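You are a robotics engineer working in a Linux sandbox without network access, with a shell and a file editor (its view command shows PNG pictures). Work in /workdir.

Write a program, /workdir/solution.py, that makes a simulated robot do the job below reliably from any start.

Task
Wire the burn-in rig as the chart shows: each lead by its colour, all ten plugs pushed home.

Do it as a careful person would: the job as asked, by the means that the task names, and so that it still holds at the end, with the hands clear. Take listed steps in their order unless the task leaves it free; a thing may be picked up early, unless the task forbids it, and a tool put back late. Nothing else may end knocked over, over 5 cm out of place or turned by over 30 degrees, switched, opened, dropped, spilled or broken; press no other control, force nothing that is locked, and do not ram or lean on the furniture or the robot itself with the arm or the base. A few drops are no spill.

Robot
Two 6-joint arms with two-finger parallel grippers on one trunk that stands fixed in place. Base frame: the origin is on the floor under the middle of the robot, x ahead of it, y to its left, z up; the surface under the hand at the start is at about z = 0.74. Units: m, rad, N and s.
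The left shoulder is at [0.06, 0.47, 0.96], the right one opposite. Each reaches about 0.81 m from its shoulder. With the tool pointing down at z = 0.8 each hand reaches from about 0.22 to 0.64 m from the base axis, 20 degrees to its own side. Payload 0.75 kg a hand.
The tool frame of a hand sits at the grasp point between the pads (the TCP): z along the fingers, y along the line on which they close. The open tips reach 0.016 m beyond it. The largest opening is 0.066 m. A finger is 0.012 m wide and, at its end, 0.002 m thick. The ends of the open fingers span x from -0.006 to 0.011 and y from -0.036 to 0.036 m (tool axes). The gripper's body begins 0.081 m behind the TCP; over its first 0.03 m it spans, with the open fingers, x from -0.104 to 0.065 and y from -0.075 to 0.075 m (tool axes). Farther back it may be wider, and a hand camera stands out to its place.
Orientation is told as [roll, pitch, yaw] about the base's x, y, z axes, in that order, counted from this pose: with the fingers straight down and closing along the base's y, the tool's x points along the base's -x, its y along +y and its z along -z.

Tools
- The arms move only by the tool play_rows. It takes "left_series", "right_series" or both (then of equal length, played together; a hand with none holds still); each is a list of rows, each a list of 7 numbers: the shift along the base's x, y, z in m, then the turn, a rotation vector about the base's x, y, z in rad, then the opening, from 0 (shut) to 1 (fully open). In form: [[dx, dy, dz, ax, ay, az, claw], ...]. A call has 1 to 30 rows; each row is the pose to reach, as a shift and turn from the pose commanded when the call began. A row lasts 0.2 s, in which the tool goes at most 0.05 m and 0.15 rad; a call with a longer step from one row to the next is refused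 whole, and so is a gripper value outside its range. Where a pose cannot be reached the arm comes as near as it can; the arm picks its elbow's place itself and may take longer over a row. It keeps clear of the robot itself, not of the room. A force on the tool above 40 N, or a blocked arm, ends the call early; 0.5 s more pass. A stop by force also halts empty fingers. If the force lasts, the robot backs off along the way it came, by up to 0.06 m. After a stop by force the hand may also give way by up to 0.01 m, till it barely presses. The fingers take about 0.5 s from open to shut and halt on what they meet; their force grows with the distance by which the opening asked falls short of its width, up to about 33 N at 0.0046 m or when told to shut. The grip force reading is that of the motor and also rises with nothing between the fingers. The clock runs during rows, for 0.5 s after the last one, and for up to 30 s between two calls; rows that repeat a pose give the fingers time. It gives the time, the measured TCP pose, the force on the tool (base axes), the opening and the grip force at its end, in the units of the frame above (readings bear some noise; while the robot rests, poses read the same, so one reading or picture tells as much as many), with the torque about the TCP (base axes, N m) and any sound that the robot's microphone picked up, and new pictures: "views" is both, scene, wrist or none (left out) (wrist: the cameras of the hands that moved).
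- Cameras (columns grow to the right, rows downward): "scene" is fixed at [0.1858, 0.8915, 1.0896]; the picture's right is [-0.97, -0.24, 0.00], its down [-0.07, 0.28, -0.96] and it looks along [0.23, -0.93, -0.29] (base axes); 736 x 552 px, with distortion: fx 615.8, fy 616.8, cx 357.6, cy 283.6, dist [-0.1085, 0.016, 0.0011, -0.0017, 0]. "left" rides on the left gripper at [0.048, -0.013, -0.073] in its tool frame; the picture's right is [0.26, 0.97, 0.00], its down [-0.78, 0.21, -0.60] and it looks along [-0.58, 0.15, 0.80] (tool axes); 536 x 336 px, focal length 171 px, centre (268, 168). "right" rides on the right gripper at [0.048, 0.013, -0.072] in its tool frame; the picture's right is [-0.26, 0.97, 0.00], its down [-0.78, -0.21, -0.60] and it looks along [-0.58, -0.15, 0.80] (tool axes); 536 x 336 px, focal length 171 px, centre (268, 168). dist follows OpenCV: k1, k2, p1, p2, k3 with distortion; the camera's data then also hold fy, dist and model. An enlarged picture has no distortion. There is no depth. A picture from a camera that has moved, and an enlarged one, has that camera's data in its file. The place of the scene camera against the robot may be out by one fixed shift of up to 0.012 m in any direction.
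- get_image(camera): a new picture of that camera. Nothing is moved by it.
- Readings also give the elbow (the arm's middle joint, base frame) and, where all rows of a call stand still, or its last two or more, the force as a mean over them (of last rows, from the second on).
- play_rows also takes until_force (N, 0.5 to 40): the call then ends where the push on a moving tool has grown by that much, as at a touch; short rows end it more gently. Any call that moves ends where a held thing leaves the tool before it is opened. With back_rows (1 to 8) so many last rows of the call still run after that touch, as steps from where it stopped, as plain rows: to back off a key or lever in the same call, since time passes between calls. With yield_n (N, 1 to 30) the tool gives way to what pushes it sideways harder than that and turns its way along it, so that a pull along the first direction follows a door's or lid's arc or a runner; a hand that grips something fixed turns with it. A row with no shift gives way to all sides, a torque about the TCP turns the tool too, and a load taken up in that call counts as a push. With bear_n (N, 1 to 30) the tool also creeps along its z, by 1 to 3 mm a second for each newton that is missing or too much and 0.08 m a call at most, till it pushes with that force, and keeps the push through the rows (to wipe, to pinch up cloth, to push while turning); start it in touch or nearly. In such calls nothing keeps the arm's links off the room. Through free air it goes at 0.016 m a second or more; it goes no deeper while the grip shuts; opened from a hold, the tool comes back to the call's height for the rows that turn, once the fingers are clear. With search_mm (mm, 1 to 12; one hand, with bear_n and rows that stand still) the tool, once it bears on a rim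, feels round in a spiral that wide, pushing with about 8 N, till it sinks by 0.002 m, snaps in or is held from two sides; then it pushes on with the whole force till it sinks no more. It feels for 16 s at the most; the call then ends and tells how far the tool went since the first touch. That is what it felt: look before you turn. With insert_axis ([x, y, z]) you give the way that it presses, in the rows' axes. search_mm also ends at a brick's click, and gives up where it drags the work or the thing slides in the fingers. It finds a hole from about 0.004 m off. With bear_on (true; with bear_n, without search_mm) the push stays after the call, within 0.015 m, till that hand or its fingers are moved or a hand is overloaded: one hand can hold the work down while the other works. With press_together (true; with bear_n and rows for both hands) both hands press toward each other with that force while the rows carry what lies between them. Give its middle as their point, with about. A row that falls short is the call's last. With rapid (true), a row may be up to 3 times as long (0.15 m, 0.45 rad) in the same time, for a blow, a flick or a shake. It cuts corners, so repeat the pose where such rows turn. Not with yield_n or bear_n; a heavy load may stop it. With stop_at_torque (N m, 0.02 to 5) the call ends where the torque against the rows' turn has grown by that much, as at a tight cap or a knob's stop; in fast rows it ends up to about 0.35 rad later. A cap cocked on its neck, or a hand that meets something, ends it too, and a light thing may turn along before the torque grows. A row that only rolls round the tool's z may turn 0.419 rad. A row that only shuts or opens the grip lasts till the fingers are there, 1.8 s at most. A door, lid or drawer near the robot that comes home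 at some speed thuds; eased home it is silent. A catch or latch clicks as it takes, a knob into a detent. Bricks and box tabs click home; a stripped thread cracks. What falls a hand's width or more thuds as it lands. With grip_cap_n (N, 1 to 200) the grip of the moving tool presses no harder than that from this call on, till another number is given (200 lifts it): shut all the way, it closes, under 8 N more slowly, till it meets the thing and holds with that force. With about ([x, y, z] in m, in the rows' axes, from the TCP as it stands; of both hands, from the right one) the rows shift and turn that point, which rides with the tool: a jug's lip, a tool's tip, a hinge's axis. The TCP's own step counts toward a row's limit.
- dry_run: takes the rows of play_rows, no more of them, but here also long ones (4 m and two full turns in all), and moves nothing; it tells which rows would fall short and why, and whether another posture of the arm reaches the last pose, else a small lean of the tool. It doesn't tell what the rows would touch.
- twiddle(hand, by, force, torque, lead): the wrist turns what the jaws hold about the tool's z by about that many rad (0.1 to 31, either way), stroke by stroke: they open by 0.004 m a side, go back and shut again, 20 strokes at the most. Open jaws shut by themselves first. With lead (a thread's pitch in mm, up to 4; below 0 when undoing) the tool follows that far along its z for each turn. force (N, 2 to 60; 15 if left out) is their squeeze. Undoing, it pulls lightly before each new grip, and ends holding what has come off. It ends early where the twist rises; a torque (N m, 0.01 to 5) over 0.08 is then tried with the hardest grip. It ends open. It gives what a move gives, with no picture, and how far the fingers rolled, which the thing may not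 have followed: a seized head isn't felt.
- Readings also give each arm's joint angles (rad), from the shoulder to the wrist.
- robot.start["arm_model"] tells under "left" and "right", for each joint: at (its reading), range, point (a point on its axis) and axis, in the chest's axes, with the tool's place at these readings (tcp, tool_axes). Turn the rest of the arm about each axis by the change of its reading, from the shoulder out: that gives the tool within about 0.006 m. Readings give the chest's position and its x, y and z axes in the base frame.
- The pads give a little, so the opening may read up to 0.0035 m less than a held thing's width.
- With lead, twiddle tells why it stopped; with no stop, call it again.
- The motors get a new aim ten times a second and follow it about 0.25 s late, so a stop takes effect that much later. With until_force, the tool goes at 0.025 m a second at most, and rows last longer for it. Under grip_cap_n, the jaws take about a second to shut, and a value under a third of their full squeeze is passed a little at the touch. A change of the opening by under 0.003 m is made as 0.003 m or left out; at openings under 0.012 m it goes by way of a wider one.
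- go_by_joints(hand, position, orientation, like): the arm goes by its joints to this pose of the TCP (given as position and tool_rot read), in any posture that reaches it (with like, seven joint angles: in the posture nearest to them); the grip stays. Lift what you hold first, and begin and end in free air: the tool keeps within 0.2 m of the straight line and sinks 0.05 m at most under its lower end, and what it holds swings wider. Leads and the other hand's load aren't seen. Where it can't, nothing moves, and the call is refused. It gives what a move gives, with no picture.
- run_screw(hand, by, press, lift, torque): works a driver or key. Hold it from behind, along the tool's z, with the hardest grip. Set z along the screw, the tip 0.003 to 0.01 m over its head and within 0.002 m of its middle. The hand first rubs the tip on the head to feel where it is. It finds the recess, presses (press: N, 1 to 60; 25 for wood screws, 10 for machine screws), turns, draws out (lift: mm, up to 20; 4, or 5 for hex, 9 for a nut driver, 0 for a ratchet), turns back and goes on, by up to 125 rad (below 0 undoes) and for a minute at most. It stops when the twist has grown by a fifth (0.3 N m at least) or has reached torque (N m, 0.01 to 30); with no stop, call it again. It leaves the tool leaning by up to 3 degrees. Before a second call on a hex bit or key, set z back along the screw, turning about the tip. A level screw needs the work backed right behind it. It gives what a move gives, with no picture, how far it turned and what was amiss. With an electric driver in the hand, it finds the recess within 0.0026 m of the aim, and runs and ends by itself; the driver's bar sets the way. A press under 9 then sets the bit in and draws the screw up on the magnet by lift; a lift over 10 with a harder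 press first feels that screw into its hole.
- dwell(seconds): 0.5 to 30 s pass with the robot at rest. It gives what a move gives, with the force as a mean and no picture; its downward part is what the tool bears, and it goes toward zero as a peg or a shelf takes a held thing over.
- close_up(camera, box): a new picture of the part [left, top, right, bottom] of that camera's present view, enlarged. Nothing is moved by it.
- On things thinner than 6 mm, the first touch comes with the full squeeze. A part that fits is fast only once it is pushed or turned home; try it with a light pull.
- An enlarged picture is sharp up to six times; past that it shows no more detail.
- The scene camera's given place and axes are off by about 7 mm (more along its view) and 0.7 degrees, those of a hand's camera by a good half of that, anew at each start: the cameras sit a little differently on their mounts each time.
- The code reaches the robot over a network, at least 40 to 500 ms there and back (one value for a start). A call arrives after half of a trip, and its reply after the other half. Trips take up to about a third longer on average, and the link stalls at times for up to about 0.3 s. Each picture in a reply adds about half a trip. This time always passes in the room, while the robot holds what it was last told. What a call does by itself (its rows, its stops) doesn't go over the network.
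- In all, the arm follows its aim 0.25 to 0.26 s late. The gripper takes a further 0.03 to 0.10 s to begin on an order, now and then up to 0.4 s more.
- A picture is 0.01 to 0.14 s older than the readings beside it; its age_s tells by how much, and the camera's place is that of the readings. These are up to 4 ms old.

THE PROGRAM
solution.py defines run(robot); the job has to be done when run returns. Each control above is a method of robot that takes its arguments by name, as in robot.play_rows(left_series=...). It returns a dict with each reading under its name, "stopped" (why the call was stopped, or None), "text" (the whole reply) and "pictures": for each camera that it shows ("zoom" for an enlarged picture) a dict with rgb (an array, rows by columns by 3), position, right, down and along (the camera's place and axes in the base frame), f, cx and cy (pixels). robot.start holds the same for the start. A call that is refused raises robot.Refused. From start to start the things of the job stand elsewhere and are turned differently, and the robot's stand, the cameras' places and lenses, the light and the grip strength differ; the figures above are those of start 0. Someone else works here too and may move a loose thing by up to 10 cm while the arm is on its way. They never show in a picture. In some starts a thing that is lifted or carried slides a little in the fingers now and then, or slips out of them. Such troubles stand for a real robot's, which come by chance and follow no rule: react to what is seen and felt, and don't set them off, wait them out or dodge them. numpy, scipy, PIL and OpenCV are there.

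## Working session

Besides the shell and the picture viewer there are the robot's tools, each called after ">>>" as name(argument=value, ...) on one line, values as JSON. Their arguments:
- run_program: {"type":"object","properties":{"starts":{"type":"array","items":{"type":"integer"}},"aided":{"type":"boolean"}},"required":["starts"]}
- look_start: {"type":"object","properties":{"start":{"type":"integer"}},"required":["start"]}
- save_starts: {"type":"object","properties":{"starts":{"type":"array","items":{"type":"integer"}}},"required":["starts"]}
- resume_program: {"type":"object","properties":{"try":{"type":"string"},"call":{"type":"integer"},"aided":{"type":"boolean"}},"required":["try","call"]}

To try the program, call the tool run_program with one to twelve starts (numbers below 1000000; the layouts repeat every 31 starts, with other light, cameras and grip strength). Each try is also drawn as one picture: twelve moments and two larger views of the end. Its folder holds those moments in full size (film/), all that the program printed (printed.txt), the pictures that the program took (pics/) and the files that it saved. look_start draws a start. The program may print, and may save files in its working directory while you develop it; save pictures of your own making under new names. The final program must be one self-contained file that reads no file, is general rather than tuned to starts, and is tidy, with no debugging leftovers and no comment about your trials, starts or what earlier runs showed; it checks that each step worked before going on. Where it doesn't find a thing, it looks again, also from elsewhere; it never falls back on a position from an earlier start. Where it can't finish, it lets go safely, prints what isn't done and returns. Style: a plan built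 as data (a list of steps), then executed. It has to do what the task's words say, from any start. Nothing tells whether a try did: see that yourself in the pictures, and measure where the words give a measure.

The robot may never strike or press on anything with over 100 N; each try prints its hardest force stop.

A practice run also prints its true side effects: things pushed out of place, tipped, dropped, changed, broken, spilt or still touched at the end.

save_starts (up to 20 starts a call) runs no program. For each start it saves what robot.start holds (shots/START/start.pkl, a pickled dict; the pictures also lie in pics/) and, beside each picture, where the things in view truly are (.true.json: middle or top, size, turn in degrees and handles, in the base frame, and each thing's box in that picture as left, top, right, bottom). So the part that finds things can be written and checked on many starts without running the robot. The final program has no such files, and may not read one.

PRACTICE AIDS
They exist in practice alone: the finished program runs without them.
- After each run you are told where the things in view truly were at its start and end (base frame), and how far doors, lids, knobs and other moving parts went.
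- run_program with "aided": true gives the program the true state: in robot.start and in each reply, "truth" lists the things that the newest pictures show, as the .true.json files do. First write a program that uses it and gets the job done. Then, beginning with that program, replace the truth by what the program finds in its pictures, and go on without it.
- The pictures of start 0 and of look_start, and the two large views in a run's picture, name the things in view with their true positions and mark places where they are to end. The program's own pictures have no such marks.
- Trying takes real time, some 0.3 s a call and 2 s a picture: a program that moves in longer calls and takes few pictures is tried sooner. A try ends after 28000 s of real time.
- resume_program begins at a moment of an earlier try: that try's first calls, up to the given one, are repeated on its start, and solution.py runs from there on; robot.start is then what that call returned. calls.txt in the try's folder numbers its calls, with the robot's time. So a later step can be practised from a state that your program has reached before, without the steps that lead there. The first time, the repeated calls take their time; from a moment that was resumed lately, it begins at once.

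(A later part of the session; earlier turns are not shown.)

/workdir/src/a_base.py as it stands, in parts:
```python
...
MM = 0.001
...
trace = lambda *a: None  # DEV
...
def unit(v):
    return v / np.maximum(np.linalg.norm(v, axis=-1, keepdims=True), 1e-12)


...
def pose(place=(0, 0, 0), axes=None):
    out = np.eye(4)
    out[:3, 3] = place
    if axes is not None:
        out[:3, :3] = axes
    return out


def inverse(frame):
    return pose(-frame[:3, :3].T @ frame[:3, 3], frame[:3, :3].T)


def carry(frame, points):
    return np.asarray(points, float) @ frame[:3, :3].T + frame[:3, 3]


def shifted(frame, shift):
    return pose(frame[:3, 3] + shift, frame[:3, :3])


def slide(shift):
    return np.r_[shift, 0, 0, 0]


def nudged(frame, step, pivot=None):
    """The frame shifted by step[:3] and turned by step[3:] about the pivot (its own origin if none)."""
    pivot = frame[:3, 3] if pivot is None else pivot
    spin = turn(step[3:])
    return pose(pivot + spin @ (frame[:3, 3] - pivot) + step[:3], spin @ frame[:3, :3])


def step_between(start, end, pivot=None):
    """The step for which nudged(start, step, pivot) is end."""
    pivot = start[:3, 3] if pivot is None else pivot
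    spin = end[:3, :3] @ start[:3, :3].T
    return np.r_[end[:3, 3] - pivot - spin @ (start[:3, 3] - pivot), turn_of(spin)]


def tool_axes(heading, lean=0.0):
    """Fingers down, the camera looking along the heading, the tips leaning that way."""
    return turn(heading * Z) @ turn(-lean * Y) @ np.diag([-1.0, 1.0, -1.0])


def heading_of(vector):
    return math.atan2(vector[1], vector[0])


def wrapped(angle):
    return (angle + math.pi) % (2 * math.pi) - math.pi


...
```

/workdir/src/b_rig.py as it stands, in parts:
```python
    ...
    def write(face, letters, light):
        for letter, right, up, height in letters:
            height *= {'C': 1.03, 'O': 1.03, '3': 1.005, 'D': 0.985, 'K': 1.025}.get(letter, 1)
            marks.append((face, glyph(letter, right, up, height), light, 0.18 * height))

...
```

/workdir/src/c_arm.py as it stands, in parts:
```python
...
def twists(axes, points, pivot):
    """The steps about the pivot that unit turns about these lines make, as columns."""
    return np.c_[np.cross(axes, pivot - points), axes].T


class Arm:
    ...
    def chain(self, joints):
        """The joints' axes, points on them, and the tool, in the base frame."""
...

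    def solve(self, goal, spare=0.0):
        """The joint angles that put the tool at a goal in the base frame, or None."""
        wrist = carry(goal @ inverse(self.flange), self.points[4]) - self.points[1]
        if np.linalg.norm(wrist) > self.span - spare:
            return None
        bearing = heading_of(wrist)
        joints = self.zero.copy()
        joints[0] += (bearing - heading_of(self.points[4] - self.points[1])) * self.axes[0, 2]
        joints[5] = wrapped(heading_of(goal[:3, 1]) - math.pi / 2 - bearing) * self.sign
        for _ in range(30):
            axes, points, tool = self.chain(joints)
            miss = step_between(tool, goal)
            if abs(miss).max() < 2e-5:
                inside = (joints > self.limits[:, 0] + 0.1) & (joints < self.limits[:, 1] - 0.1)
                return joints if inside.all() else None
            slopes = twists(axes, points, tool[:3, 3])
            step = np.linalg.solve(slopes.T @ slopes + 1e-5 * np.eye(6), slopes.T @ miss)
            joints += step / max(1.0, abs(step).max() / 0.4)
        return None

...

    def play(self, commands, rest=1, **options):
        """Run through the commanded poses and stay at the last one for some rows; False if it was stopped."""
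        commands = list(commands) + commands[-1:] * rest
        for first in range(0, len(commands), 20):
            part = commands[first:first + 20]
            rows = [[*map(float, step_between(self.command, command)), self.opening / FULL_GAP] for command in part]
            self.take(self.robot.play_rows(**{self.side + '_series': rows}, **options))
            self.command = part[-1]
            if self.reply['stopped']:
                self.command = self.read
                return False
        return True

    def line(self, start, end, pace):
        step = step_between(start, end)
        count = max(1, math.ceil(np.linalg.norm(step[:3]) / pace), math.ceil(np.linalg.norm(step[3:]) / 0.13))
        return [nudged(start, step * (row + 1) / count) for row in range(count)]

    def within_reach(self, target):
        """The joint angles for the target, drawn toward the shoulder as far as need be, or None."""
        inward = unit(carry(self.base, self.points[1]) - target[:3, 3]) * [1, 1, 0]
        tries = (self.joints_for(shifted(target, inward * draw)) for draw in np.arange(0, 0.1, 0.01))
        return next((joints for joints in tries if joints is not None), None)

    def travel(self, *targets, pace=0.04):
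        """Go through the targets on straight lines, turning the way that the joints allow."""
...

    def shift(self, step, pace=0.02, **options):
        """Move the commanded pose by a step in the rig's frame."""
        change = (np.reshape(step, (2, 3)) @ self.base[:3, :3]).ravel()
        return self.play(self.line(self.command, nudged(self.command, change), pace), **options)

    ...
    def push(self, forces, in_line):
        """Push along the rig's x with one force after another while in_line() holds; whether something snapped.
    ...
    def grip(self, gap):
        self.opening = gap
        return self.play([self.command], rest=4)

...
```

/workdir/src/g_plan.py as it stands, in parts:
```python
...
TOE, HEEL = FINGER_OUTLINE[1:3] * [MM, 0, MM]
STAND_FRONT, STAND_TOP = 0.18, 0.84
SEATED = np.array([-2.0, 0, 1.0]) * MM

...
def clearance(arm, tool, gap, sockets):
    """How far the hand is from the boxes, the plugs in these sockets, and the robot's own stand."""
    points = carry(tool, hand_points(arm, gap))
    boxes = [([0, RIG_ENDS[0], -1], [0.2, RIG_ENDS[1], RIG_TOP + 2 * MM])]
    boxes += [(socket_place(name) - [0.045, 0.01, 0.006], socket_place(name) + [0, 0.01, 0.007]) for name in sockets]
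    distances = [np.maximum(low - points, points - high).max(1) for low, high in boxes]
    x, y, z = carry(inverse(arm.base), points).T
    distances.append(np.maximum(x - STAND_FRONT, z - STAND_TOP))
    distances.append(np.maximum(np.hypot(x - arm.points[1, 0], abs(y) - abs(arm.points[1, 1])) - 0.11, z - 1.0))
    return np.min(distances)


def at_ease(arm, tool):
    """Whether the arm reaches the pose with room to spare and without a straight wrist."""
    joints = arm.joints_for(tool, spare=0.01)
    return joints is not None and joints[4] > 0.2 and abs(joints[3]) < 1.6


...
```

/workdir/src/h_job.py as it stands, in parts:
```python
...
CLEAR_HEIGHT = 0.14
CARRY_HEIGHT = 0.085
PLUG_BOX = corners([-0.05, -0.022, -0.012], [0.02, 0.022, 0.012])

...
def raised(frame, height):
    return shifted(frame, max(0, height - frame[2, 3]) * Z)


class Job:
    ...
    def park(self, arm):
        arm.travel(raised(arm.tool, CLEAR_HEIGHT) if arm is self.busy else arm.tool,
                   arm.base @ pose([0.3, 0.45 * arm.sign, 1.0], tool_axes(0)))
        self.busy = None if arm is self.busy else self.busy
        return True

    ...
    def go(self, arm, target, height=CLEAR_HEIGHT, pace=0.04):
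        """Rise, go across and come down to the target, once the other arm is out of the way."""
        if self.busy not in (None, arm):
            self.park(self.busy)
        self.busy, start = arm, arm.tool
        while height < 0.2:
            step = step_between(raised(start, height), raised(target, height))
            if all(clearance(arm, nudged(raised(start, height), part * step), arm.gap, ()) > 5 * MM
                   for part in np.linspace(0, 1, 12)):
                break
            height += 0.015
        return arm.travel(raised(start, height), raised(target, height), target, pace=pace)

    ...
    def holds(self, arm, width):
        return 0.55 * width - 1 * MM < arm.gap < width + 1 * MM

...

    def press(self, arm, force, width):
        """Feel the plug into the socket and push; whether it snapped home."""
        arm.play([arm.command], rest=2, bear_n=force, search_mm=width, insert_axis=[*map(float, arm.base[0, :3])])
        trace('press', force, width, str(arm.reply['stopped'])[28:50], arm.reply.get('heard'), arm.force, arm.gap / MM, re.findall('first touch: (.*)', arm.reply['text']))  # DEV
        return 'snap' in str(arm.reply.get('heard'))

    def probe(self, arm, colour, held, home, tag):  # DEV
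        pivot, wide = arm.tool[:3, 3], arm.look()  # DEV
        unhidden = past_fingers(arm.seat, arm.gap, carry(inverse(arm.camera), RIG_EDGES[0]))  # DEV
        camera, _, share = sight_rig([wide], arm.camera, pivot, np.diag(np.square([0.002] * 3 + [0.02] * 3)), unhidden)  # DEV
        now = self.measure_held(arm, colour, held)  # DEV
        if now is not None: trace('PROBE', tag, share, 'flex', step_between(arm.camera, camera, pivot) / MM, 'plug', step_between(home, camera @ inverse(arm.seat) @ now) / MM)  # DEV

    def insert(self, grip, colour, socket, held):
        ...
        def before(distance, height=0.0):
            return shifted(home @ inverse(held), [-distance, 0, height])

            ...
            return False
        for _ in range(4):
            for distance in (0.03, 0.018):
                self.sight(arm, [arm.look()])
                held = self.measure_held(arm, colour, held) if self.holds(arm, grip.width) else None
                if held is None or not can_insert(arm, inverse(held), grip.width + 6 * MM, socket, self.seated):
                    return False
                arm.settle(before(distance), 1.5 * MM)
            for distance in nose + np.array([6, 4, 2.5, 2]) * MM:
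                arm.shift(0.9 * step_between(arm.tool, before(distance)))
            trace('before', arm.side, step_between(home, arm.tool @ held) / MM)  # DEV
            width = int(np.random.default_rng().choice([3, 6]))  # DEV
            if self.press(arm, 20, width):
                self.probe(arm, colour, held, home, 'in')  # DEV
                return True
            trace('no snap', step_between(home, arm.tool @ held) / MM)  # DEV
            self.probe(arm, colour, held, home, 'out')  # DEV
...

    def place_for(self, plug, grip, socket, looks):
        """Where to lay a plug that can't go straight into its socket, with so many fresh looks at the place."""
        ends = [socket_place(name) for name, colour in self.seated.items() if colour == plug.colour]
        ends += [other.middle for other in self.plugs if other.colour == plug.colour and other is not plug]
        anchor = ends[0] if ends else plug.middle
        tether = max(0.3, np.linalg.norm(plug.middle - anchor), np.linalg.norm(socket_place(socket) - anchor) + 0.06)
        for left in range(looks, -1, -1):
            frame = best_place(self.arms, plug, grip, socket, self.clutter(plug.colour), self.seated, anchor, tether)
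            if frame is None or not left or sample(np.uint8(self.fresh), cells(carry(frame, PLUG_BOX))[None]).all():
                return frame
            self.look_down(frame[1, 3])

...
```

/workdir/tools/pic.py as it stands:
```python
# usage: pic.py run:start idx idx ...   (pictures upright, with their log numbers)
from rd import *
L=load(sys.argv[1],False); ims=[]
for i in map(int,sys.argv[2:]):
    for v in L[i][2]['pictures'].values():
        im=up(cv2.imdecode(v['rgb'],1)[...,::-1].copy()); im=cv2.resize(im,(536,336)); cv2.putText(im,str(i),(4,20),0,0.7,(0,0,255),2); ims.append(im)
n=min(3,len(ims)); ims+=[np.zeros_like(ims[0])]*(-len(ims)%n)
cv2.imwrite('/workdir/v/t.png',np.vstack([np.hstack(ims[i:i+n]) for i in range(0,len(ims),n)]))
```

```bash
cd /workdir && python - <<'EOF'
p='src/c_arm.py'; t=open(p).read()
t=t.replace('''            if self.reply['stopped']:
                self.command = self.read''','''            if self.reply['stopped'] or any('out of reach' in key for key in self.reply):
                self.command = self.read''',1)
a=t.index('    def solve(self'); b=t.index('    def play(')
t=t[:a]+'''    def leashed(self, goal):
        """A goal in the base frame, drawn toward the shoulder as far as keeps the elbow bent."""
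        wrist = carry(goal @ inverse(self.flange), self.points[4]) - self.points[1]
        return shifted(goal, -unit(wrist) * max(0, np.linalg.norm(wrist) - self.span + 18 * MM))

    def joints_for(self, target, exact=True):
        """What the joints read when the tool is at the target (or, if not exact, stretched toward it), or None."""
        wanted = shifted(inverse(self.base) @ target, -self.errors[6:9])
        goal = self.leashed(wanted)
        if exact and not np.allclose(goal, wanted):
            return None
        bearing = heading_of(carry(goal @ inverse(self.flange), self.points[4]) - self.points[1])
        joints = self.zero.copy()
        joints[0] += (bearing - heading_of(self.points[4] - self.points[1])) * self.axes[0, 2]
        joints[5] = wrapped(heading_of(goal[:3, 1]) - math.pi / 2 - bearing) * self.sign
        for _ in range(30):
            axes, points, tool = self.chain(joints)
            miss = step_between(tool, goal)
            if abs(miss).max() < 2e-5:
                inside = (joints > self.limits[:, 0] + 0.1) & (joints < self.limits[:, 1] - 0.1)
                return joints - self.errors[:6] if inside.all() else None
            slopes = twists(axes, points, tool[:3, 3])
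            step = np.linalg.solve(slopes.T @ slopes + 1e-5 * np.eye(6), slopes.T @ miss)
            joints += step / max(1.0, abs(step).max() / 0.4)
        return None

'''+t[b:]
a=t.index('    def within_reach('); b=t.index('    def shift(')
t=t[:a]+'''    def travel(self, *targets, rise=0.0, pace=0.04):
        """Rise, then go through the targets on straight lines, turning the way that the joints allow."""
        self.command = nudged(self.command, 0.3 * step_between(self.command, self.read))
        commands, start = self.line(self.command, shifted(self.command, max(0, rise) * Z), pace), self.joints
        for target in targets:
            end = self.joints_for(target, exact=False)
            if end is None:
                return False
            origin, goal = commands[-1][:3, 3], self.chain(end)[2][:3, 3]
            count = 1 + int(abs(end - start).max() / 1.5)
            for part in np.arange(1, count + 1) / count:
                axes = self.chain(start + (end - start) * part)[2][:3, :3]
                commands += self.line(commands[-1], pose(origin + (goal - origin) * part, axes), pace)
            start = end
        return self.play([self.leashed(command) for command in commands], rest=2)

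'''+t[b:]
open(p,'w').write(t)

p='src/g_plan.py'; t=open(p).read()
t=t.replace("arm.joints_for(tool, spare=0.01)","arm.joints_for(tool)")
t=t.replace('''STAND_FRONT, STAND_TOP = 0.18, 0.84
''','''STAND_FRONT, STAND_TOP, SHOULDER_RADIUS = 0.178, 0.836, 0.108
# Balls, as x, y, z and radius in the tool's frame, that the robot keeps clear of its own body, and their mirror images.
HAND_BALLS = np.array([[x, side * y, z, radius] for side in (1, -1) for x, y, z, radius in (
    (2, 33, -24, 26), (-14, 52, -39, 13), (25, 15, -85, 42), (0, 48, -90, 35), (-91, 0, -104, 20))]) * MM
''')
a=t.index('    x, y, z = carry(inverse(arm.base), points).T'); b=t.index('def at_ease')
t=t[:a]+'''    x, y, z = carry(inverse(arm.base) @ tool, HAND_BALLS[:, :3]).T
    from_shoulder = np.hypot(x - arm.points[1, 0], abs(y) - abs(arm.points[1, 1]))
    from_body = [np.linalg.norm(np.maximum(0, beyond), axis=0) - HAND_BALLS[:, 3] for beyond in (
        (x - STAND_FRONT, z - STAND_TOP), (from_shoulder - SHOULDER_RADIUS, abs(z - 0.9) - 0.1))]
    return min(np.min(distances), np.min(from_body))


'''+t[b:]
open(p,'w').write(t)

p='src/h_job.py'; t=open(p).read()
t=t.replace('''        arm.travel(raised(arm.tool, CLEAR_HEIGHT) if arm is self.busy else arm.tool,
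                   arm.base @ pose([0.3, 0.45 * arm.sign, 1.0], tool_axes(0)))
''','''        arm.travel(arm.base @ pose([0.3, 0.45 * arm.sign, 1.0], tool_axes(0)),
                   rise=CLEAR_HEIGHT - arm.tool[2, 3] if arm is self.busy else 0)
''')
t=t.replace("return arm.travel(raised(start, height), raised(target, height), target, pace=pace)","return arm.travel(raised(target, height), target, rise=height - start[2, 3], pace=pace)")
a=t.index('    def press(self'); b=t.index('    def probe(')
t=t[:a]+t[b:]
a=t.index('            for distance in nose + np.array([6'); b=t.index('    def place_for(')
t=t[:a]+'''            for distance in nose + np.array([6, 4, 2.5, 1.5, 0.5, -0.5, -1.5, -2.5, -3.5]) * MM:
                arm.shift(0.9 * step_between(arm.tool, before(distance)))
                trace('near', distance / MM, step_between(home, arm.tool @ held) / MM, arm.force)  # DEV
            entered = arm.tool[:3, 3]
            if arm.push(PUSH_FORCES, lambda: self.holds(arm, grip.width)
                        and (abs(arm.tool[:3, 3] - entered) < [14 * MM, 3 * MM, 3 * MM]).all()):
                trace('snap', step_between(home, arm.tool @ held) / MM)  # DEV
                return True
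            trace('no snap', step_between(home, arm.tool @ held) / MM)  # DEV
            self.probe(arm, colour, held, home, 'out')  # DEV
            arm.shift(slide(-0.03 * X), 0.01)
        return False

'''+t[b:]
t=t.replace('''PLUG_BOX =''','''PUSH_FORCES = (4, 8, 12, 16, 19, 22, 24, 26, 28, 30, 32, 34, 36)
PLUG_BOX =''',1)
open(p,'w').write(t)
EOF
tv() { grep -v -E "spot|sight|label|REACH|held|PROBE" $1; }; tv runs/015_start4/trace.txt | grep -A12 "TRY yellow DOCK B" | head -40 | cut -c1-200; echo ....;  tv runs/015_start4/trace.txt | grep -A8 "TRY white POWER" | head -30 | cut -c1-200
```

```text
 754 #439 TRY yellow DOCK B
 816 #481 GRIP [ -2.6 202.9 5.9] 73.82 (left relay 50.00 0.40 0 -0.43 12.00) 15.19 ([-72. 194. 6.] 90.00)
 820 #483 NOT PICKED False
 820 #483 TRY yellow DOCK B
 824 #485 at socket DOCK B 0.12 [ 4.2 2.4 0.3 -4. -0.3 22.1]
 826 #487 at socket DOCK B 0.20 [ 0.5 2.4 -1.7 -12.3 75.6 -19.8]
 889 #529 GRIP [ -2.4 203.5 5.9] 73.74 (left relay 38.00 0.40 0 -0.43 7.00) 15.37 ([-72. 194. 6.] 90.00)
 893 #531 NOT PICKED False
 893 #531 TRY yellow DOCK B
 897 #533 at socket DOCK B 0.13 [ 4.4 2.1 0.4 -14.3 -5.6 -14.3]
 899 #535 at socket DOCK B 0.19 [ -0.1 2.3 -1. -19. 73.9 -26.4]
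 962 #577 GRIP [ -2.9 202.6 5.9] 73.68 (left relay 50.00 0.00 3.14 -0.43 7.00) 17.08 ([-72. 194. 6.] 90.00)
 970 #580 NOT PICKED False
 970 #580 TRY yellow DOCK B
 975 #582 at socket DOCK B 0.13 [ 4.4 2.2 0.4 -4.9 1.2 15.2]
 977 #584 at socket DOCK B 0.20 [ 0.3 2.3 -1.6 -15.6 71.5 -25.7]
1040 #626 GRIP [ -2.5 203.2 5.9] 73.74 (left relay 50.00 0.40 0 -0.43 12.00) 20.19 ([-72. 194. 6.] 90.00)
1044 #628 NOT PICKED False
1044 #628 TRY yellow DOCK B
1048 #630 at socket DOCK B 0.13 [ 4.2 2.6 0.2 -3.7 -4.6 22.9]
1050 #632 at socket DOCK B 0.20 [ 0.5 2.5 -1.7 -9.4 79.5 -19.3]
1114 #674 GRIP [ -2.7 202.5 5.9] 73.74 (left relay 38.00 0.00 3.14 -0.43 7.00) 20.34 ([-72. 194. 6.] 90.00)
1122 #677 NOT PICKED False
1122 #677 TRY yellow DOCK B
1127 #679 at socket DOCK B 0.12 [ 4.3 2.4 0.3 -4.9 -0.6 18. ]
1129 #681 at socket DOCK B 0.20 [ 0. 2.3 -1.6 -15.2 69.2 -28.9]
1192 #723 GRIP [ -2.7 202.7 5.9] 73.69 (left relay 38.00 0.40 0 -0.43 7.00) 20.37 ([-72. 194. 6.] 90.00)
1196 #725 NOT PICKED False
1196 #725 TRY yellow DOCK B
1200 #727 at socket DOCK B 0.11 [ 4.4 2.4 0.3 -1.7 -2.6 26.8]
1202 #729 at socket DOCK B 0.19 [ 0.4 2.2 -1.6 -15.5 73. -25.1]
1266 #771 GRIP [ -2.9 203. 5.9] 73.74 (left relay 50.00 0.00 3.14 -0.43 7.00) 22.08 ([-72. 194. 6.] 90.00)
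1275 #774 NOT PICKED False
1275 #774 TRY yellow DOCK B
1280 #776 at socket DOCK B 0.13 [ 4.3 2.5 0.3 -5.5 -1. 16.9]
1282 #778 at socket DOCK B 0.19 [ 0.4 2.2 -1.5 -8. 72.6 -18.5]
1346 #820 GRIP [ -1.6 203.6 5.9] 73.87 (left relay 50.00 0.40 0 -0.43 12.00) 25.19 ([-72. 194. 6.] 90.00)
1350 #822 NOT PICKED False
1350 #822 TRY yellow DOCK B
1354 #824 at socket DOCK B 0.11 [ 4.2 2.5 0.3 -3.1 0.5 23.4]
....
1951 #1197 TRY white POWER DC
2027 #1248 FAILED plug the white lead into POWER DC
2027 #1248 FAILED see the white plug home in POWER DC
2031 #1250 at socket DOCK A 0.99 [ 1.4 -0. 0.8 1. -7.4 19.5]
2031 #1250 FAILED see the yellow plug home in DOCK B
2034 #1252 at socket SOURCE 1 0.99 [ 0.5 0.9 0.1 12.2 1.3 22.2]
2034 #1252 FAILED see the blue plug home in SOURCE 2
2041 #1255 at socket SOURCE 3 0.99 [ 0.5 -0.3 0.7 -1.5 14.2 48.5]
2043 #1257 at socket SOURCE 4 0.94 [ 0.9 -0.1 0.6 -11.7 14.6 -21.4]
--
3030 #1854 TRY white POWER DC
3094 #1896 FAILED plug the white lead into POWER DC
3094 #1896 FAILED see the white plug home in POWER DC
3098 #1898 at socket DOCK A 0.99 [ 1.3 0.2 0.7 0.9 -7. 19.2]
3098 #1898 FAILED see the yellow plug home in DOCK B
3101 #1900 at socket SOURCE 1 0.99 [ 1.1 0.3 0.3 13.3 6.6 22. ]
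3101 #1900 FAILED see the blue plug home in SOURCE 2
3108 #1903 at socket SOURCE 3 0.97 [ 0.6 0.2 1. -3.6 11.5 47.1]
3110 #1905 at socket SOURCE 4 0.91 [ 1.2 0.1 0.7 -11.7 2.3 -20.6]
--
4122 #2490 TRY white POWER DC
4189 #2532 FAILED plug the white lead into POWER DC
4189 #2532 FAILED see the white plug home in POWER DC
4194 #2534 at socket DOCK A 0.99 [ 1.4 0.4 0.5 1.7 -5.4 19.2]
4194 #2534 FAILED see the yellow plug home in DOCK B
4196 #2536 at socket SOURCE 1 0.99 [ 0.7 0.7 0.3 15.1 7.2 21. ]
4196 #2536 FAILED see the blue plug home in SOURCE 2
4204 #2539 at socket SOURCE 3 0.96 [ 0.4 -0.1 0.9 -1.7 15.1 46.6]
4206 #2541 at socket SOURCE 4 0.92 [ 0.8 0.2 0.4 -12.7 7.3 -20.4]
```

```bash
cd /workdir && sed -n '/ 754 #439 TRY/,/ 820 #483 TRY/p' runs/015_start4/trace.txt | grep -E "spot yellow|GRIP" | cut -c1-130; echo; sed -n '/1951 #1197 TRY/,/FAILED/p' runs/015_start4/trace.txt | grep "spot white" | cut -c1-120;  grep "spot white" runs/015_start4/trace.txt | head -12 | cut -c1-120; cd tools; python pic.py 15:4 441 477 481 483 485 1199; grep -A8 "TRY yellow" ../runs/015_start30/trace.txt | grep -v sight | head -30 | cut -c1-150
```

```text
 773 #453 spot yellow 0.96 0.46 [ -1.6 202.3 5.8] 78.00
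 776 #455 spot yellow 0.97 0.50 [ 6.5 81.5 6.2] 0.00
 776 #455 spot yellow 0.93 0.36 [ 0. 203.5 6. ] 78.00
 778 #457 spot yellow 0.95 0.62 [ 8. 85.3 6.5] 0.00
 816 #481 spot yellow 0.92 0.68 [ -2.6 202.9 5.9] 84.00
 816 #481 GRIP [ -2.6 202.9 5.9] 73.82 (left relay 50.00 0.40 0 -0.43 12.00) 15.19 ([-72. 194. 6.] 90.00)
 820 #483 spot yellow 0.85 0.31 [ -5.8 210.9 3.3] 72.00

1963 #1206 spot white 0.88 0.48 [-315.8 45.1 5.8] 168.00
1973 #1212 spot white 1.00 0.42 [150.2 425.7 6. ] 0.00
1973 #1212 spot white 0.90 0.58 [ 19.2 425.2 5.9] 180.00
1973 #1212 spot white 0.73 0.34 [ 62.2 425.6 5.9] 168.00
1973 #1212 spot white 0.73 0.35 [ 79.8 425.5 6. ] 192.00
1973 #1212 spot white 0.74 0.46 [ 42.2 323. 64.2] 180.00
1976 #1214 spot white 0.68 0.25 [ 59.7 242.8 64.3] 186.00
1978 #1216 spot white 0.85 0.33 [ 98.4 143.3 64.3] 354.00
1990 #1221 spot white 0.95 0.51 [ 2.8 -82.2 6.1] 0.00
1990 #1221 spot white 0.69 0.31 [-126.6 -138.8 6. ] 234.00
1990 #1221 spot white 0.68 0.41 [-92.6 -99.9 6. ] 42.00
1990 #1221 spot white 0.67 0.37 [-74.9 -91.2 6. ] 186.00
1990 #1221 spot white 0.65 0.50 [ 13.7 -140.8 64.2] 90.00
1990 #1221 spot white 0.61 0.34 [ 13.6 -188.9 64.3] 270.00
1992 #1223 spot white 0.64 0.50 [ 13.9 -250.4 64.2] 78.00
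2009 #1237 spot white 0.68 0.32 [-83.7 -96.6 6.1] 42.00
2009 #1237 spot white 0.67 0.35 [-67.4 -89.1 6. ] 186.00
2009 #1237 spot white 0.66 0.34 [-73.8 -90.7 6. ] 30.00
2009 #1237 spot white 0.64 0.40 [ -59.4 -168.8 6. ] 222.00
2011 #1239 spot white 0.90 0.56 [-321.4 44.9 5.9] 174.00
2011 #1239 spot white 0.71 0.65 [ -95. -111.4 6. ] 204.00
2011 #1239 spot white 0.69 0.39 [-63.6 -95.8 6. ] 186.00
2020 #1242 spot white 0.92 0.38 [-319.7 54.3 5.9] 162.00
  29 #18 spot white 1.00 1.00 [-265.8 116.4 5.6] 174.00
  32 #20 spot white 1.00 1.00 [-265.4 116.7 5.7] 174.00
  63 #41 spot white 1.00 0.98 [-266.9 116.7 6.4] 174.00
  63 #41 spot white 0.68 0.31 [-39.2 -31.3 6. ] 90.00
  63 #41 spot white 0.67 0.45 [ -40.1 -111.2 6. ] 270.00
  63 #41 spot white 0.65 0.37 [-54.2 36.8 6. ] 102.00
  66 #43 spot white 0.67 0.30 [ -39.1 -104.8 6. ] 270.00
  66 #43 spot white 0.66 0.39 [ -49.9 -214.1 6. ] 264.00
  66 #43 spot white 0.63 0.27 [ -45.6 -145.2 6. ] 84.00
  68 #45 spot white 0.69 0.46 [ -55.5 -352.8 6. ] 276.00
  71 #47 spot white 1.00 1.00 [ -58. -462.1 6.3] 270.00
  90 #58 spot white 0.70 0.38 [ -52.7 -174.9 6. ] 258.00
 266 #166 TRY yellow DOCK B
 275 #171 spot yellow 1.00 0.98 [ -9.4 211.4 5.7] 66.00
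 275 #171 spot white 1.00 0.98 [-138.4 280. 6.2] 96.00
 277 #173 spot yellow 1.00 0.92 [ -9.1 211.6 5.6] 66.00
 277 #173 spot blue 1.00 0.99 [-84. 126.2 6.2] 90.00
 277 #173 GRIP [ -9.4 211.4 5.7] 67.55 (left relay 38.00 0.40 0 -0.25 12.00) 13.33 ([-156. 104. 6.] 90.00)
 281 #175 spot yellow 1.00 0.99 [ -9.4 211.4 6.2] 66.00
--
 303 #175 TRY yellow DOCK B
 306 #192 spot yellow 0.79 0.38 [-193.9 121.2 6. ] 120.00
 306 #192 spot blue 1.00 0.86 [-96.7 122.1 6. ] 90.00
 309 #194 spot yellow 0.89 0.47 [-186.7 123.4 6.1] 114.00
 309 #194 spot white 1.00 0.96 [-138.6 280.2 6.3] 96.00
 312 #196 spot red 1.00 0.55 [ 7.4 -3.1 6.1] 0.00
--
 398 #242 TRY yellow DOCK B
 401 #257 spot yellow 0.90 0.45 [-130.8 -160.7 6. ] 6.00
 404 #259 spot red 1.00 0.61 [4.6 0.1 6.2] 0.00
 404 #259 spot yellow 0.79 0.31 [-183.9 127.2 6. ] 108.00
 407 #261 spot yellow 0.80 0.31 [-130.3 -159.8 6. ] 6.00
 407 #261 spot green 1.00 0.92 [-163.3 -266.5 5.1] 276.00
--
 673 #422 TRY yellow SOURCE 1
 677 #426 spot yellow 0.68 0.34 [-127.5 -160.3 6. ] 348.00
 677 #426 spot green 1.00 0.97 [-163.5 -266.3 5.1] 276.00
 677 #426 spot white 0.65 0.14 [-136.9 -168.9 6. ] 216.00
 680 #428 spot yellow 0.63 0.41 [-126.5 -153.3 6. ] 354.00
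 680 #428 spot white 1.00 0.53 [ 2.2 -81.1 6. ] 0.00
 680 #428 spot white 0.66 0.28 [ -92.3 -108.2 6. ] 204.00
--
```

View /workdir/v/t.png

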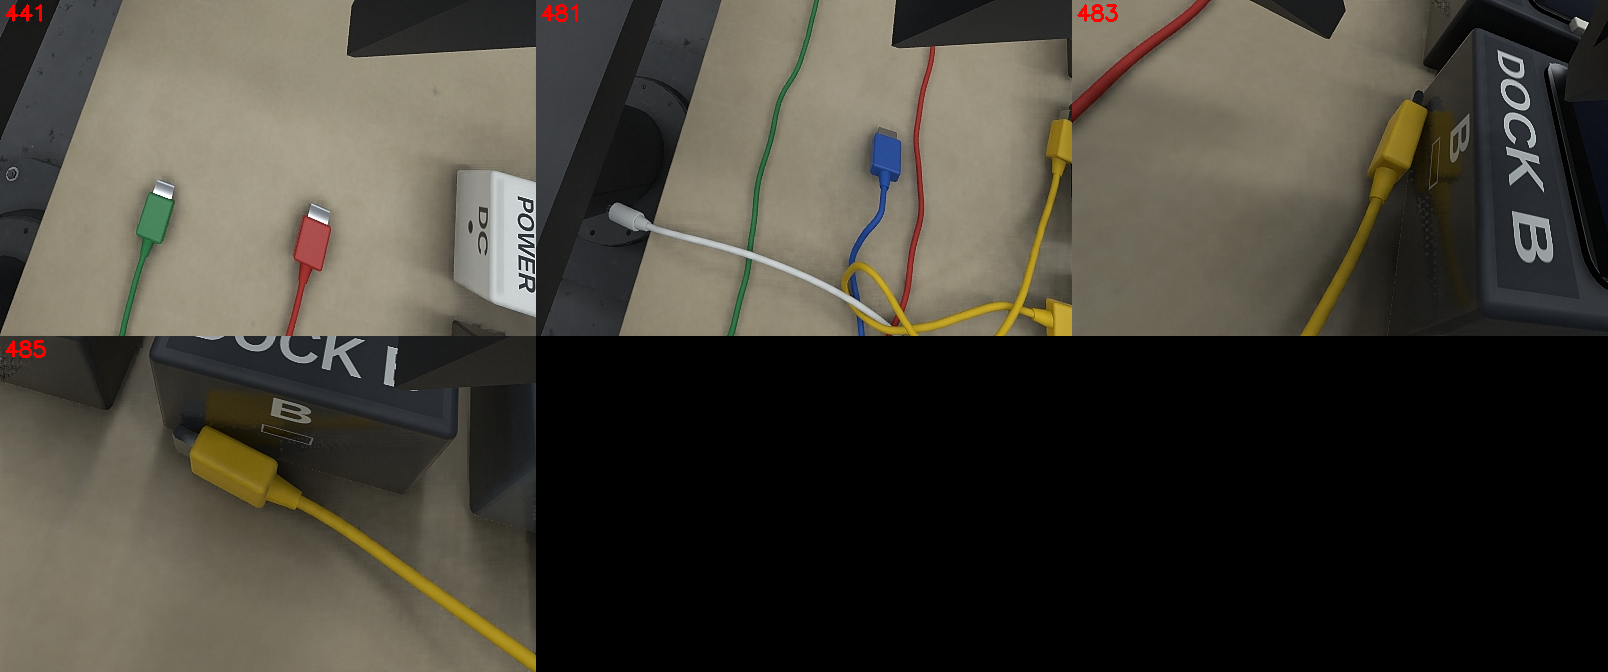

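```bash
cd /workdir && tv() { grep -v -E "spot|sight|label|REACH|held|PROBE" $1; }; tv runs/015_start30/trace.txt | sed -n '/TRY yellow DOCK B/,/FAILED/p' | head -24 | cut -c1-170; echo; tv runs/015_start26/trace.txt | sed -n '/TRY blue SOURCE 2/,/FAILED plug/p' | head -34 | cut -c1-170;  grep "spot blue" runs/015_start26/trace.txt | tail -5; cd tools; python pic.py 15:30 175 192 194 257 261 428 
```

```text
 266 #166 TRY yellow DOCK B
 277 #173 GRIP [ -9.4 211.4 5.7] 67.55 (left relay 38.00 0.40 0 -0.25 12.00) 13.33 ([-156. 104. 6.] 90.00)
 287 #175 lowered [-0.5 0.5 1.4 4.3 4.1 -0.7]
 289 #175 gripped 2.70
 300 #175 laid 2.70 [-1. 1.1 13.6 3.9 3.5 -1.8]
 303 #175 TRY yellow DOCK B
 370 #239 GRIP [ -61.5 -287.1 5.2] -71.20 (right relay 14.00 0.00 0 0 12.00) 8.53 ([-144. -104. 6.] -90.00)
 384 #242 lowered [ 1. 0.2 0.6 -0.9 -4.4 -2.1]
 386 #242 gripped 18.70
 395 #242 laid 18.70 [-0.1 -0.3 0. 2.1 -2.7 3.5]
 398 #242 TRY yellow DOCK B
 470 #303 FAILED plug the yellow lead into DOCK B
1298 #808 TRY yellow DOCK B
1363 #850 FAILED plug the yellow lead into DOCK B
1524 #952 TRY yellow DOCK B
1589 #994 FAILED plug the yellow lead into DOCK B

 428 #255 TRY blue SOURCE 2
 439 #262 GRIP [-109.2 211.1 5.2] 86.78 (left relay 7.00 0.00 0 0 12.00) 9.89 ([-96. 164. 6.] 90.00)
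 455 #264 lowered [ 2.8 -2. 0.6 -7.7 -11. 1.3]
 457 #264 gripped 18.90
 464 #264 laid 18.90 [-0.5 0. -0.9 -1.6 -0.9 -0.7]
 467 #264 TRY blue SOURCE 2
 470 #282 GRIP [-95.7 169.7 5.7] 84.53 (left direct 19.00 0.45 0 0 7.00) 6.44 False
 486 #284 lowered [ 0.3 0.8 0.9 -1.8 -0.1 0.6]
 488 #284 gripped 18.90
 507 #303 before left [-10.5 1.1 -0.3 1.3 -0.9 -2.6]
 525 #303 press 20 6  None [-12.1 6.4 0.9] 18.90 ([0.0049, 0.0021, 0.0004])
 525 #303 no snap [ -3.6 0.2 -0.7 34.5 44.6 -53.1]
 543 #313 press 30 6  None [-14.3 3.9 -1.8] 18.90 ([0.0043, -0.0008, 0.0015])
 545 #313 HEARD snap
 547 #317 STOP stopped in row 3 (left hand): the force on the tool passed its limit at 40 N (the readings are from after the stop); the commanded pose is now the measured
 551 #320 STOP stopped in row 2 (left hand): the force on the tool passed its limit at 40 N (the readings are from after the stop); the commanded pose is now the measured
 556 #320 before left [-3.5 1.5 2.7 -4.5 -9.6 3.5]
 575 #320 press 20 3  None [-10.7 6.6 -0.5] 19.00 ([0.0028, 0.0002, 0.0003])
 575 #320 no snap [ -2.1 -1.2 0.7 82.3 86.4 -33.8]
 592 #330 press 30 3  None [-13.7 4.8 -4.6] 19.40 ([0.0015, -0.0001, 0.0002])
 596 #334 STOP stopped in row 3 (left hand): the force on the tool passed its limit at 40 N (the readings are from after the stop); the commanded pose is now the measured
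 601 #337 HEARD pop
 606 #337 before left [-11.7 -4.1 3.9 -9.6 -2.6 -10.1]
 610 #337 press 20 3 : it sank and bears ag None [-10.4 7.7 4.8] 2.20 ([0.0263, 0.001, -0.0077])
 610 #337 no snap [ 14.1 -3.7 -5. 33.1 33.3 -15.2]
 629 #348 press 30 3  None [-13. 5.1 3.8] 2.00 ([0.0015, 0.0007, 0.0002])
 631 #351 INSERT FAILED 2.00
 631 #351 laid 2.00 [ 86.1 -101. 20.2 109.5 -23.8 -1477.7]
 634 #351 TRY blue SOURCE 2
 637 #355 at socket SOURCE 2 0.20 [-0.1 -0.7 -0.2 1. 9.9 0. ]
 639 #357 at socket SOURCE 2 0.21 [ -2.8 -0.7 -0.4 -17.3 2.7 -11.9]
 707 #408 FAILED plug the blue lead into SOURCE 2
1369 #786 TRY blue SOURCE 2
1441 #830 FAILED plug the blue lead into SOURCE 2
1486 #858 spot blue 1.00 0.99 [ 0.3 -288.2 7. ] 0.00
1540 #888 spot blue 1.00 0.64 [ 5.6 -286.2 6.5] 0.00
1553 #898 spot blue 1.00 0.69 [ -0.4 -281.7 6.7] 0.00
1556 #900 spot blue 1.00 0.95 [ -0.1 -288. 6.9] 0.00
1610 #930 spot blue 1.00 0.63 [ 5.6 -286.3 6.3] 0.00
```

View /workdir/v/t.png

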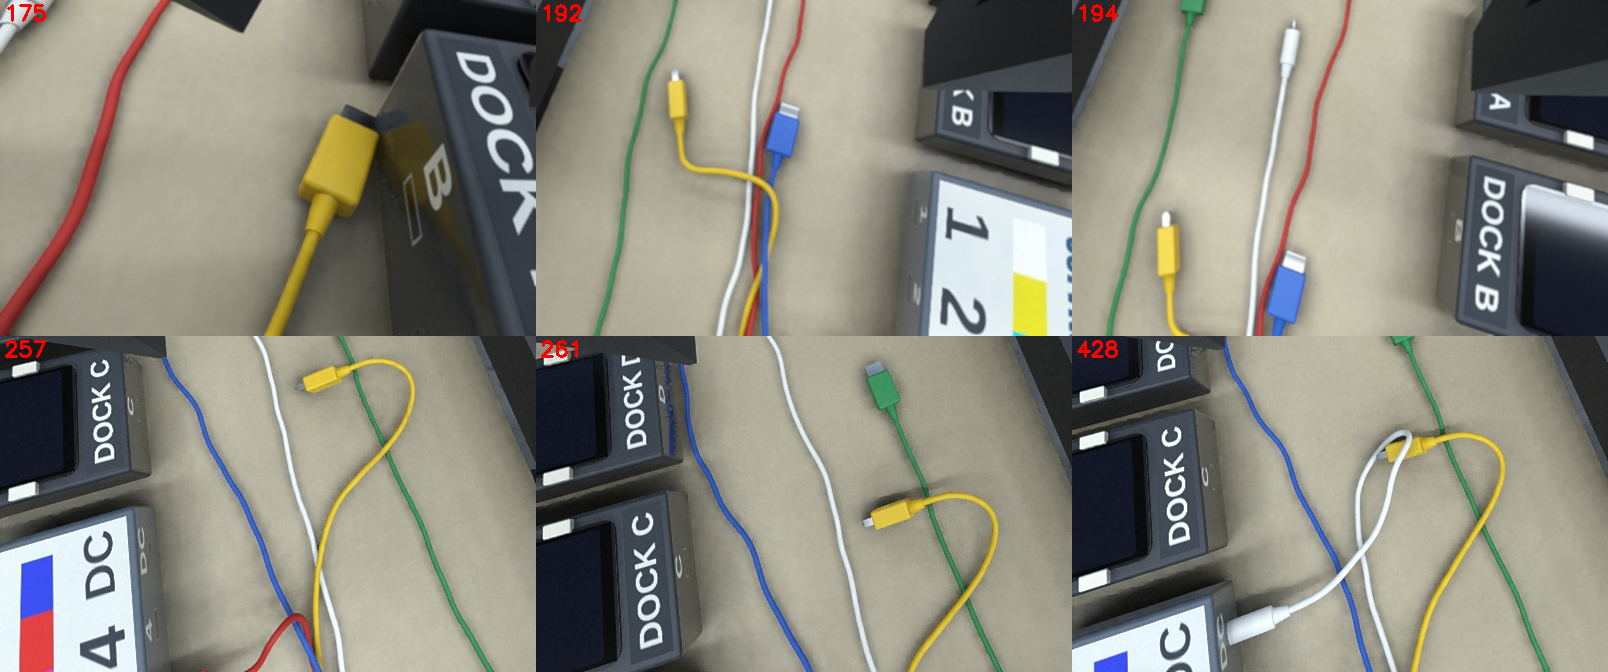

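```bash
cd /workdir && tv() { grep -v -E "spot|sight|label|REACH|held|PROBE" $1; }; grep -h -o "HEARD.*" runs/015_*/trace.txt | sort | uniq -c; grep -h "press" runs/015_*/trace.txt | grep -o -E "(snap|pop|thud|click)[a-z, ]*" | sort | uniq -c; for s in 0 1 2 4 7 8 9 26 30; do echo "== $s"; tv runs/015_start$s/trace.txt | grep -B3 -A1 "HEARD.*pop" | cut -c1-170; done; tv runs/015_start9/trace.txt | sed -n '/1340 #717 no snap/,+12p' | cut -c1-170;  tv runs/015_start1/trace.txt | grep -B5 -A3 "SEATED DOCK D" | cut -c1-170
```

```text
      3 HEARD pop
      1 HEARD snap
     80 snap 
== 0
== 1
1852 #909 GRIP [-128. -250. 6.] -82.85 (right direct 14.00 0.45 0 0 12.00) 12.08 False
1868 #911 lowered [ 1.9 0.7 5.6 7.2 -6.2 -1.1]
1870 #911 gripped 10.60
1879 #923 HEARD pop
1892 #929 before right [-10.9 0.6 4.2 10.3 -4.5 -4.4]
== 2
== 4
== 7
== 8
== 9
1540 #836 gripped 10.50
1547 #836 laid 10.50 [ 1.6 0.4 0.4 -0.5 -13. -6.2]
1550 #836 TRY white POWER DC
1552 #836 HEARD pop
1552 #853 GRIP [-164.8 318.1 5.8] 95.68 (left relay 7.00 0.00 0 0 12.00) 8.84 ([-156. 359. 6.] 90.00)
== 26
 575 #320 no snap [ -2.1 -1.2 0.7 82.3 86.4 -33.8]
 592 #330 press 30 3  None [-13.7 4.8 -4.6] 19.40 ([0.0015, -0.0001, 0.0002])
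 596 #334 STOP stopped in row 3 (left hand): the force on the tool passed its limit at 40 N (the readings are from after the stop); the commanded pose is now the measured
 601 #337 HEARD pop
 606 #337 before left [-11.7 -4.1 3.9 -9.6 -2.6 -10.1]
== 30
1340 #717 no snap [ -2.7 1.6 0.7 18.8 69.6 -26.3]
1351 #726 press 30 6 : it sank and bears ag snap [-15.4 0.6 -2.6] 19.00 ([0.004, -0.001, -0.0004])
1354 #729 SEATED DOCK A
1354 #729 TRY white POWER DC
1359 #733 GRIP [-127.6 276.9 5.9] 89.36 (left relay 38.00 0.00 0 0 12.00) 12.18 ([-132. 329. 6.] 90.00)
1362 #735 NOT PICKED False
1362 #735 TRY white POWER DC
1397 #758 GRIP [-127.6 275.8 5.9] 89.40 (left direct 19.00 0.27 0 0 7.00) 10.70 False
1406 #761 NOT PICKED False
1406 #761 TRY white POWER DC
1422 #773 GRIP [-127.8 276.1 5.9] 89.50 (left relay 38.00 0.00 3.14 0 12.00) 12.97 ([-156. 314. 6.] 90.00)
1430 #776 NOT PICKED False
1430 #776 TRY white POWER DC
1801 #877 GRIP [ -68.2 -317.9 5.5] -69.78 (right direct 14.00 0.45 0 0 12.00) 0.34 False
1818 #879 lowered [ 0.2 -0.6 2.3 -3. 2.3 1.5]
1820 #879 gripped 18.80
1837 #896 before right [-10. 0.2 -0.4 -4.2 0.6 1.8]
1843 #896 press 20 3 ): it sank and bears a snap [-14. -3.8 5. ] 18.80 ([0.0088, -0.0005, 0.0013])
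1847 #905 SEATED DOCK D
1847 #905 TRY white SOURCE DC
1852 #909 GRIP [-128. -250. 6.] -82.85 (right direct 14.00 0.45 0 0 12.00) 12.08 False
1868 #911 lowered [ 1.9 0.7 5.6 7.2 -6.2 -1.1]
--
4523 #2215 GRIP [-123.1 -266.4 5.3] -70.62 (right direct 14.00 0.45 0 0 12.00) 0.08 False
4541 #2217 lowered [ 0.9 -0.2 1.5 0.4 -3.8 -4.1]
4543 #2217 gripped 18.80
4560 #2234 before right [-10.2 -1.9 -0.4 -6.4 -0.2 2. ]
4565 #2234 press 20 3 ): it sank and bears a snap [-12.5 -3.5 5.2] 18.80 ([0.0075, -0.0002, 0.0011])
4570 #2243 SEATED DOCK D
4575 #2248 at socket POWER DC 0.89 [-0.1 0.5 0.8 1.4 1.1 -6.8]
4578 #2250 at socket DOCK A 0.99 [ 1.3 0.2 0.1 2. -7.4 8.5]
4581 #2252 at socket DOCK B 0.99 [ 1.1 0.3 -0.1 4.6 -1.7 -31.4]
```

```bash
cd /workdir && grep -E "#(733|735|761|776|790|793) " runs/015_start9/trace.txt | grep -v sight | cut -c1-150; for s in 0 1 2 4 7 8 9 26 30; do echo "== $s" $(grep -c "NOT PICKED False" runs/015_start$s/trace.txt) $(grep -c "NOT PICKED True" runs/015_start$s/trace.txt) $(grep "NOT PICKED False" runs/015_start$s/trace.txt | awk '{print $2}' | head -30); done; cd tools; python pic.py 15:9 733 735 761 776
```

```text
1359 #733 spot red 1.00 0.59 [ 4.5 283.8 6.3] 0.00
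1359 #733 spot green 1.00 0.75 [-216.4 283.5 4.9] 90.00
1359 #733 spot white 0.84 0.87 [-127.6 276.9 5.9] 90.00
1359 #733 spot white 0.75 0.18 [ 43.6 420.5 5.9] 198.00
1359 #733 GRIP [-127.6 276.9 5.9] 89.36 (left relay 38.00 0.00 0 0 12.00) 12.18 ([-132. 329. 6.] 90.00)
1362 #735 spot white 0.85 0.37 [-127.6 266.9 7. ] 90.00
1362 #735 NOT PICKED False
1362 #735 TRY white POWER DC
1406 #761 spot white 0.87 0.41 [-127.6 267.4 6.9] 84.00
1406 #761 NOT PICKED False
1406 #761 TRY white POWER DC
1430 #776 spot white 0.85 0.71 [-128.2 276.9 7.1] 90.00
1430 #776 NOT PICKED False
1430 #776 TRY white POWER DC
1458 #793 spot red 1.00 0.63 [ 5. 286.2 6.3] 0.00
1458 #793 spot green 1.00 0.78 [-216.6 283.4 5.2] 90.00
1458 #793 spot white 0.85 0.85 [-127.7 277. 5.9] 90.00
1458 #793 GRIP [-127.7 277. 5.9] 89.37 (left relay 50.00 0.00 0 0 12.00) 13.50 ([-132. 329. 6.] 90.00)
== 0 16 3 #1882 #1889 #1896 #1903 #1910 #1937 #1944 #1951 #2160 #2163 #2164 #2165 #2168 #2172 #2175 #2180
== 1 3 1 #957 #961 #965
== 2 0 8
== 4 54 6 #418 #423 #428 #434 #439 #483 #531 #580 #628 #677 #725 #774 #822 #870 #919 #1388 #1432 #1477 #1522 #1566 #1611 #1657 #1702 #1746 #1791 #1797 #1803 #1808 #1813 #1818
== 7 19 2 #1005 #1067 #1071 #1075 #1079 #1083 #1087 #1091 #1095 #1099 #1154 #1158 #1162 #1166 #1170 #1174 #1178 #1182 #1186
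== 8 28 24 #527 #531 #535 #539 #543 #547 #575 #579 #775 #1597 #1602 #1607 #1611 #1616 #1622 #1627 #1632 #1637 #2653 #2658 #2663 #2667 #2672 #2678 #2683 #2688 #2693 #2697
== 9 13 2 #642 #646 #650 #654 #658 #735 #761 #776 #791 #795 #809 #1018 #1226
== 26 0 3
== 30 2 0 #88 #117
```

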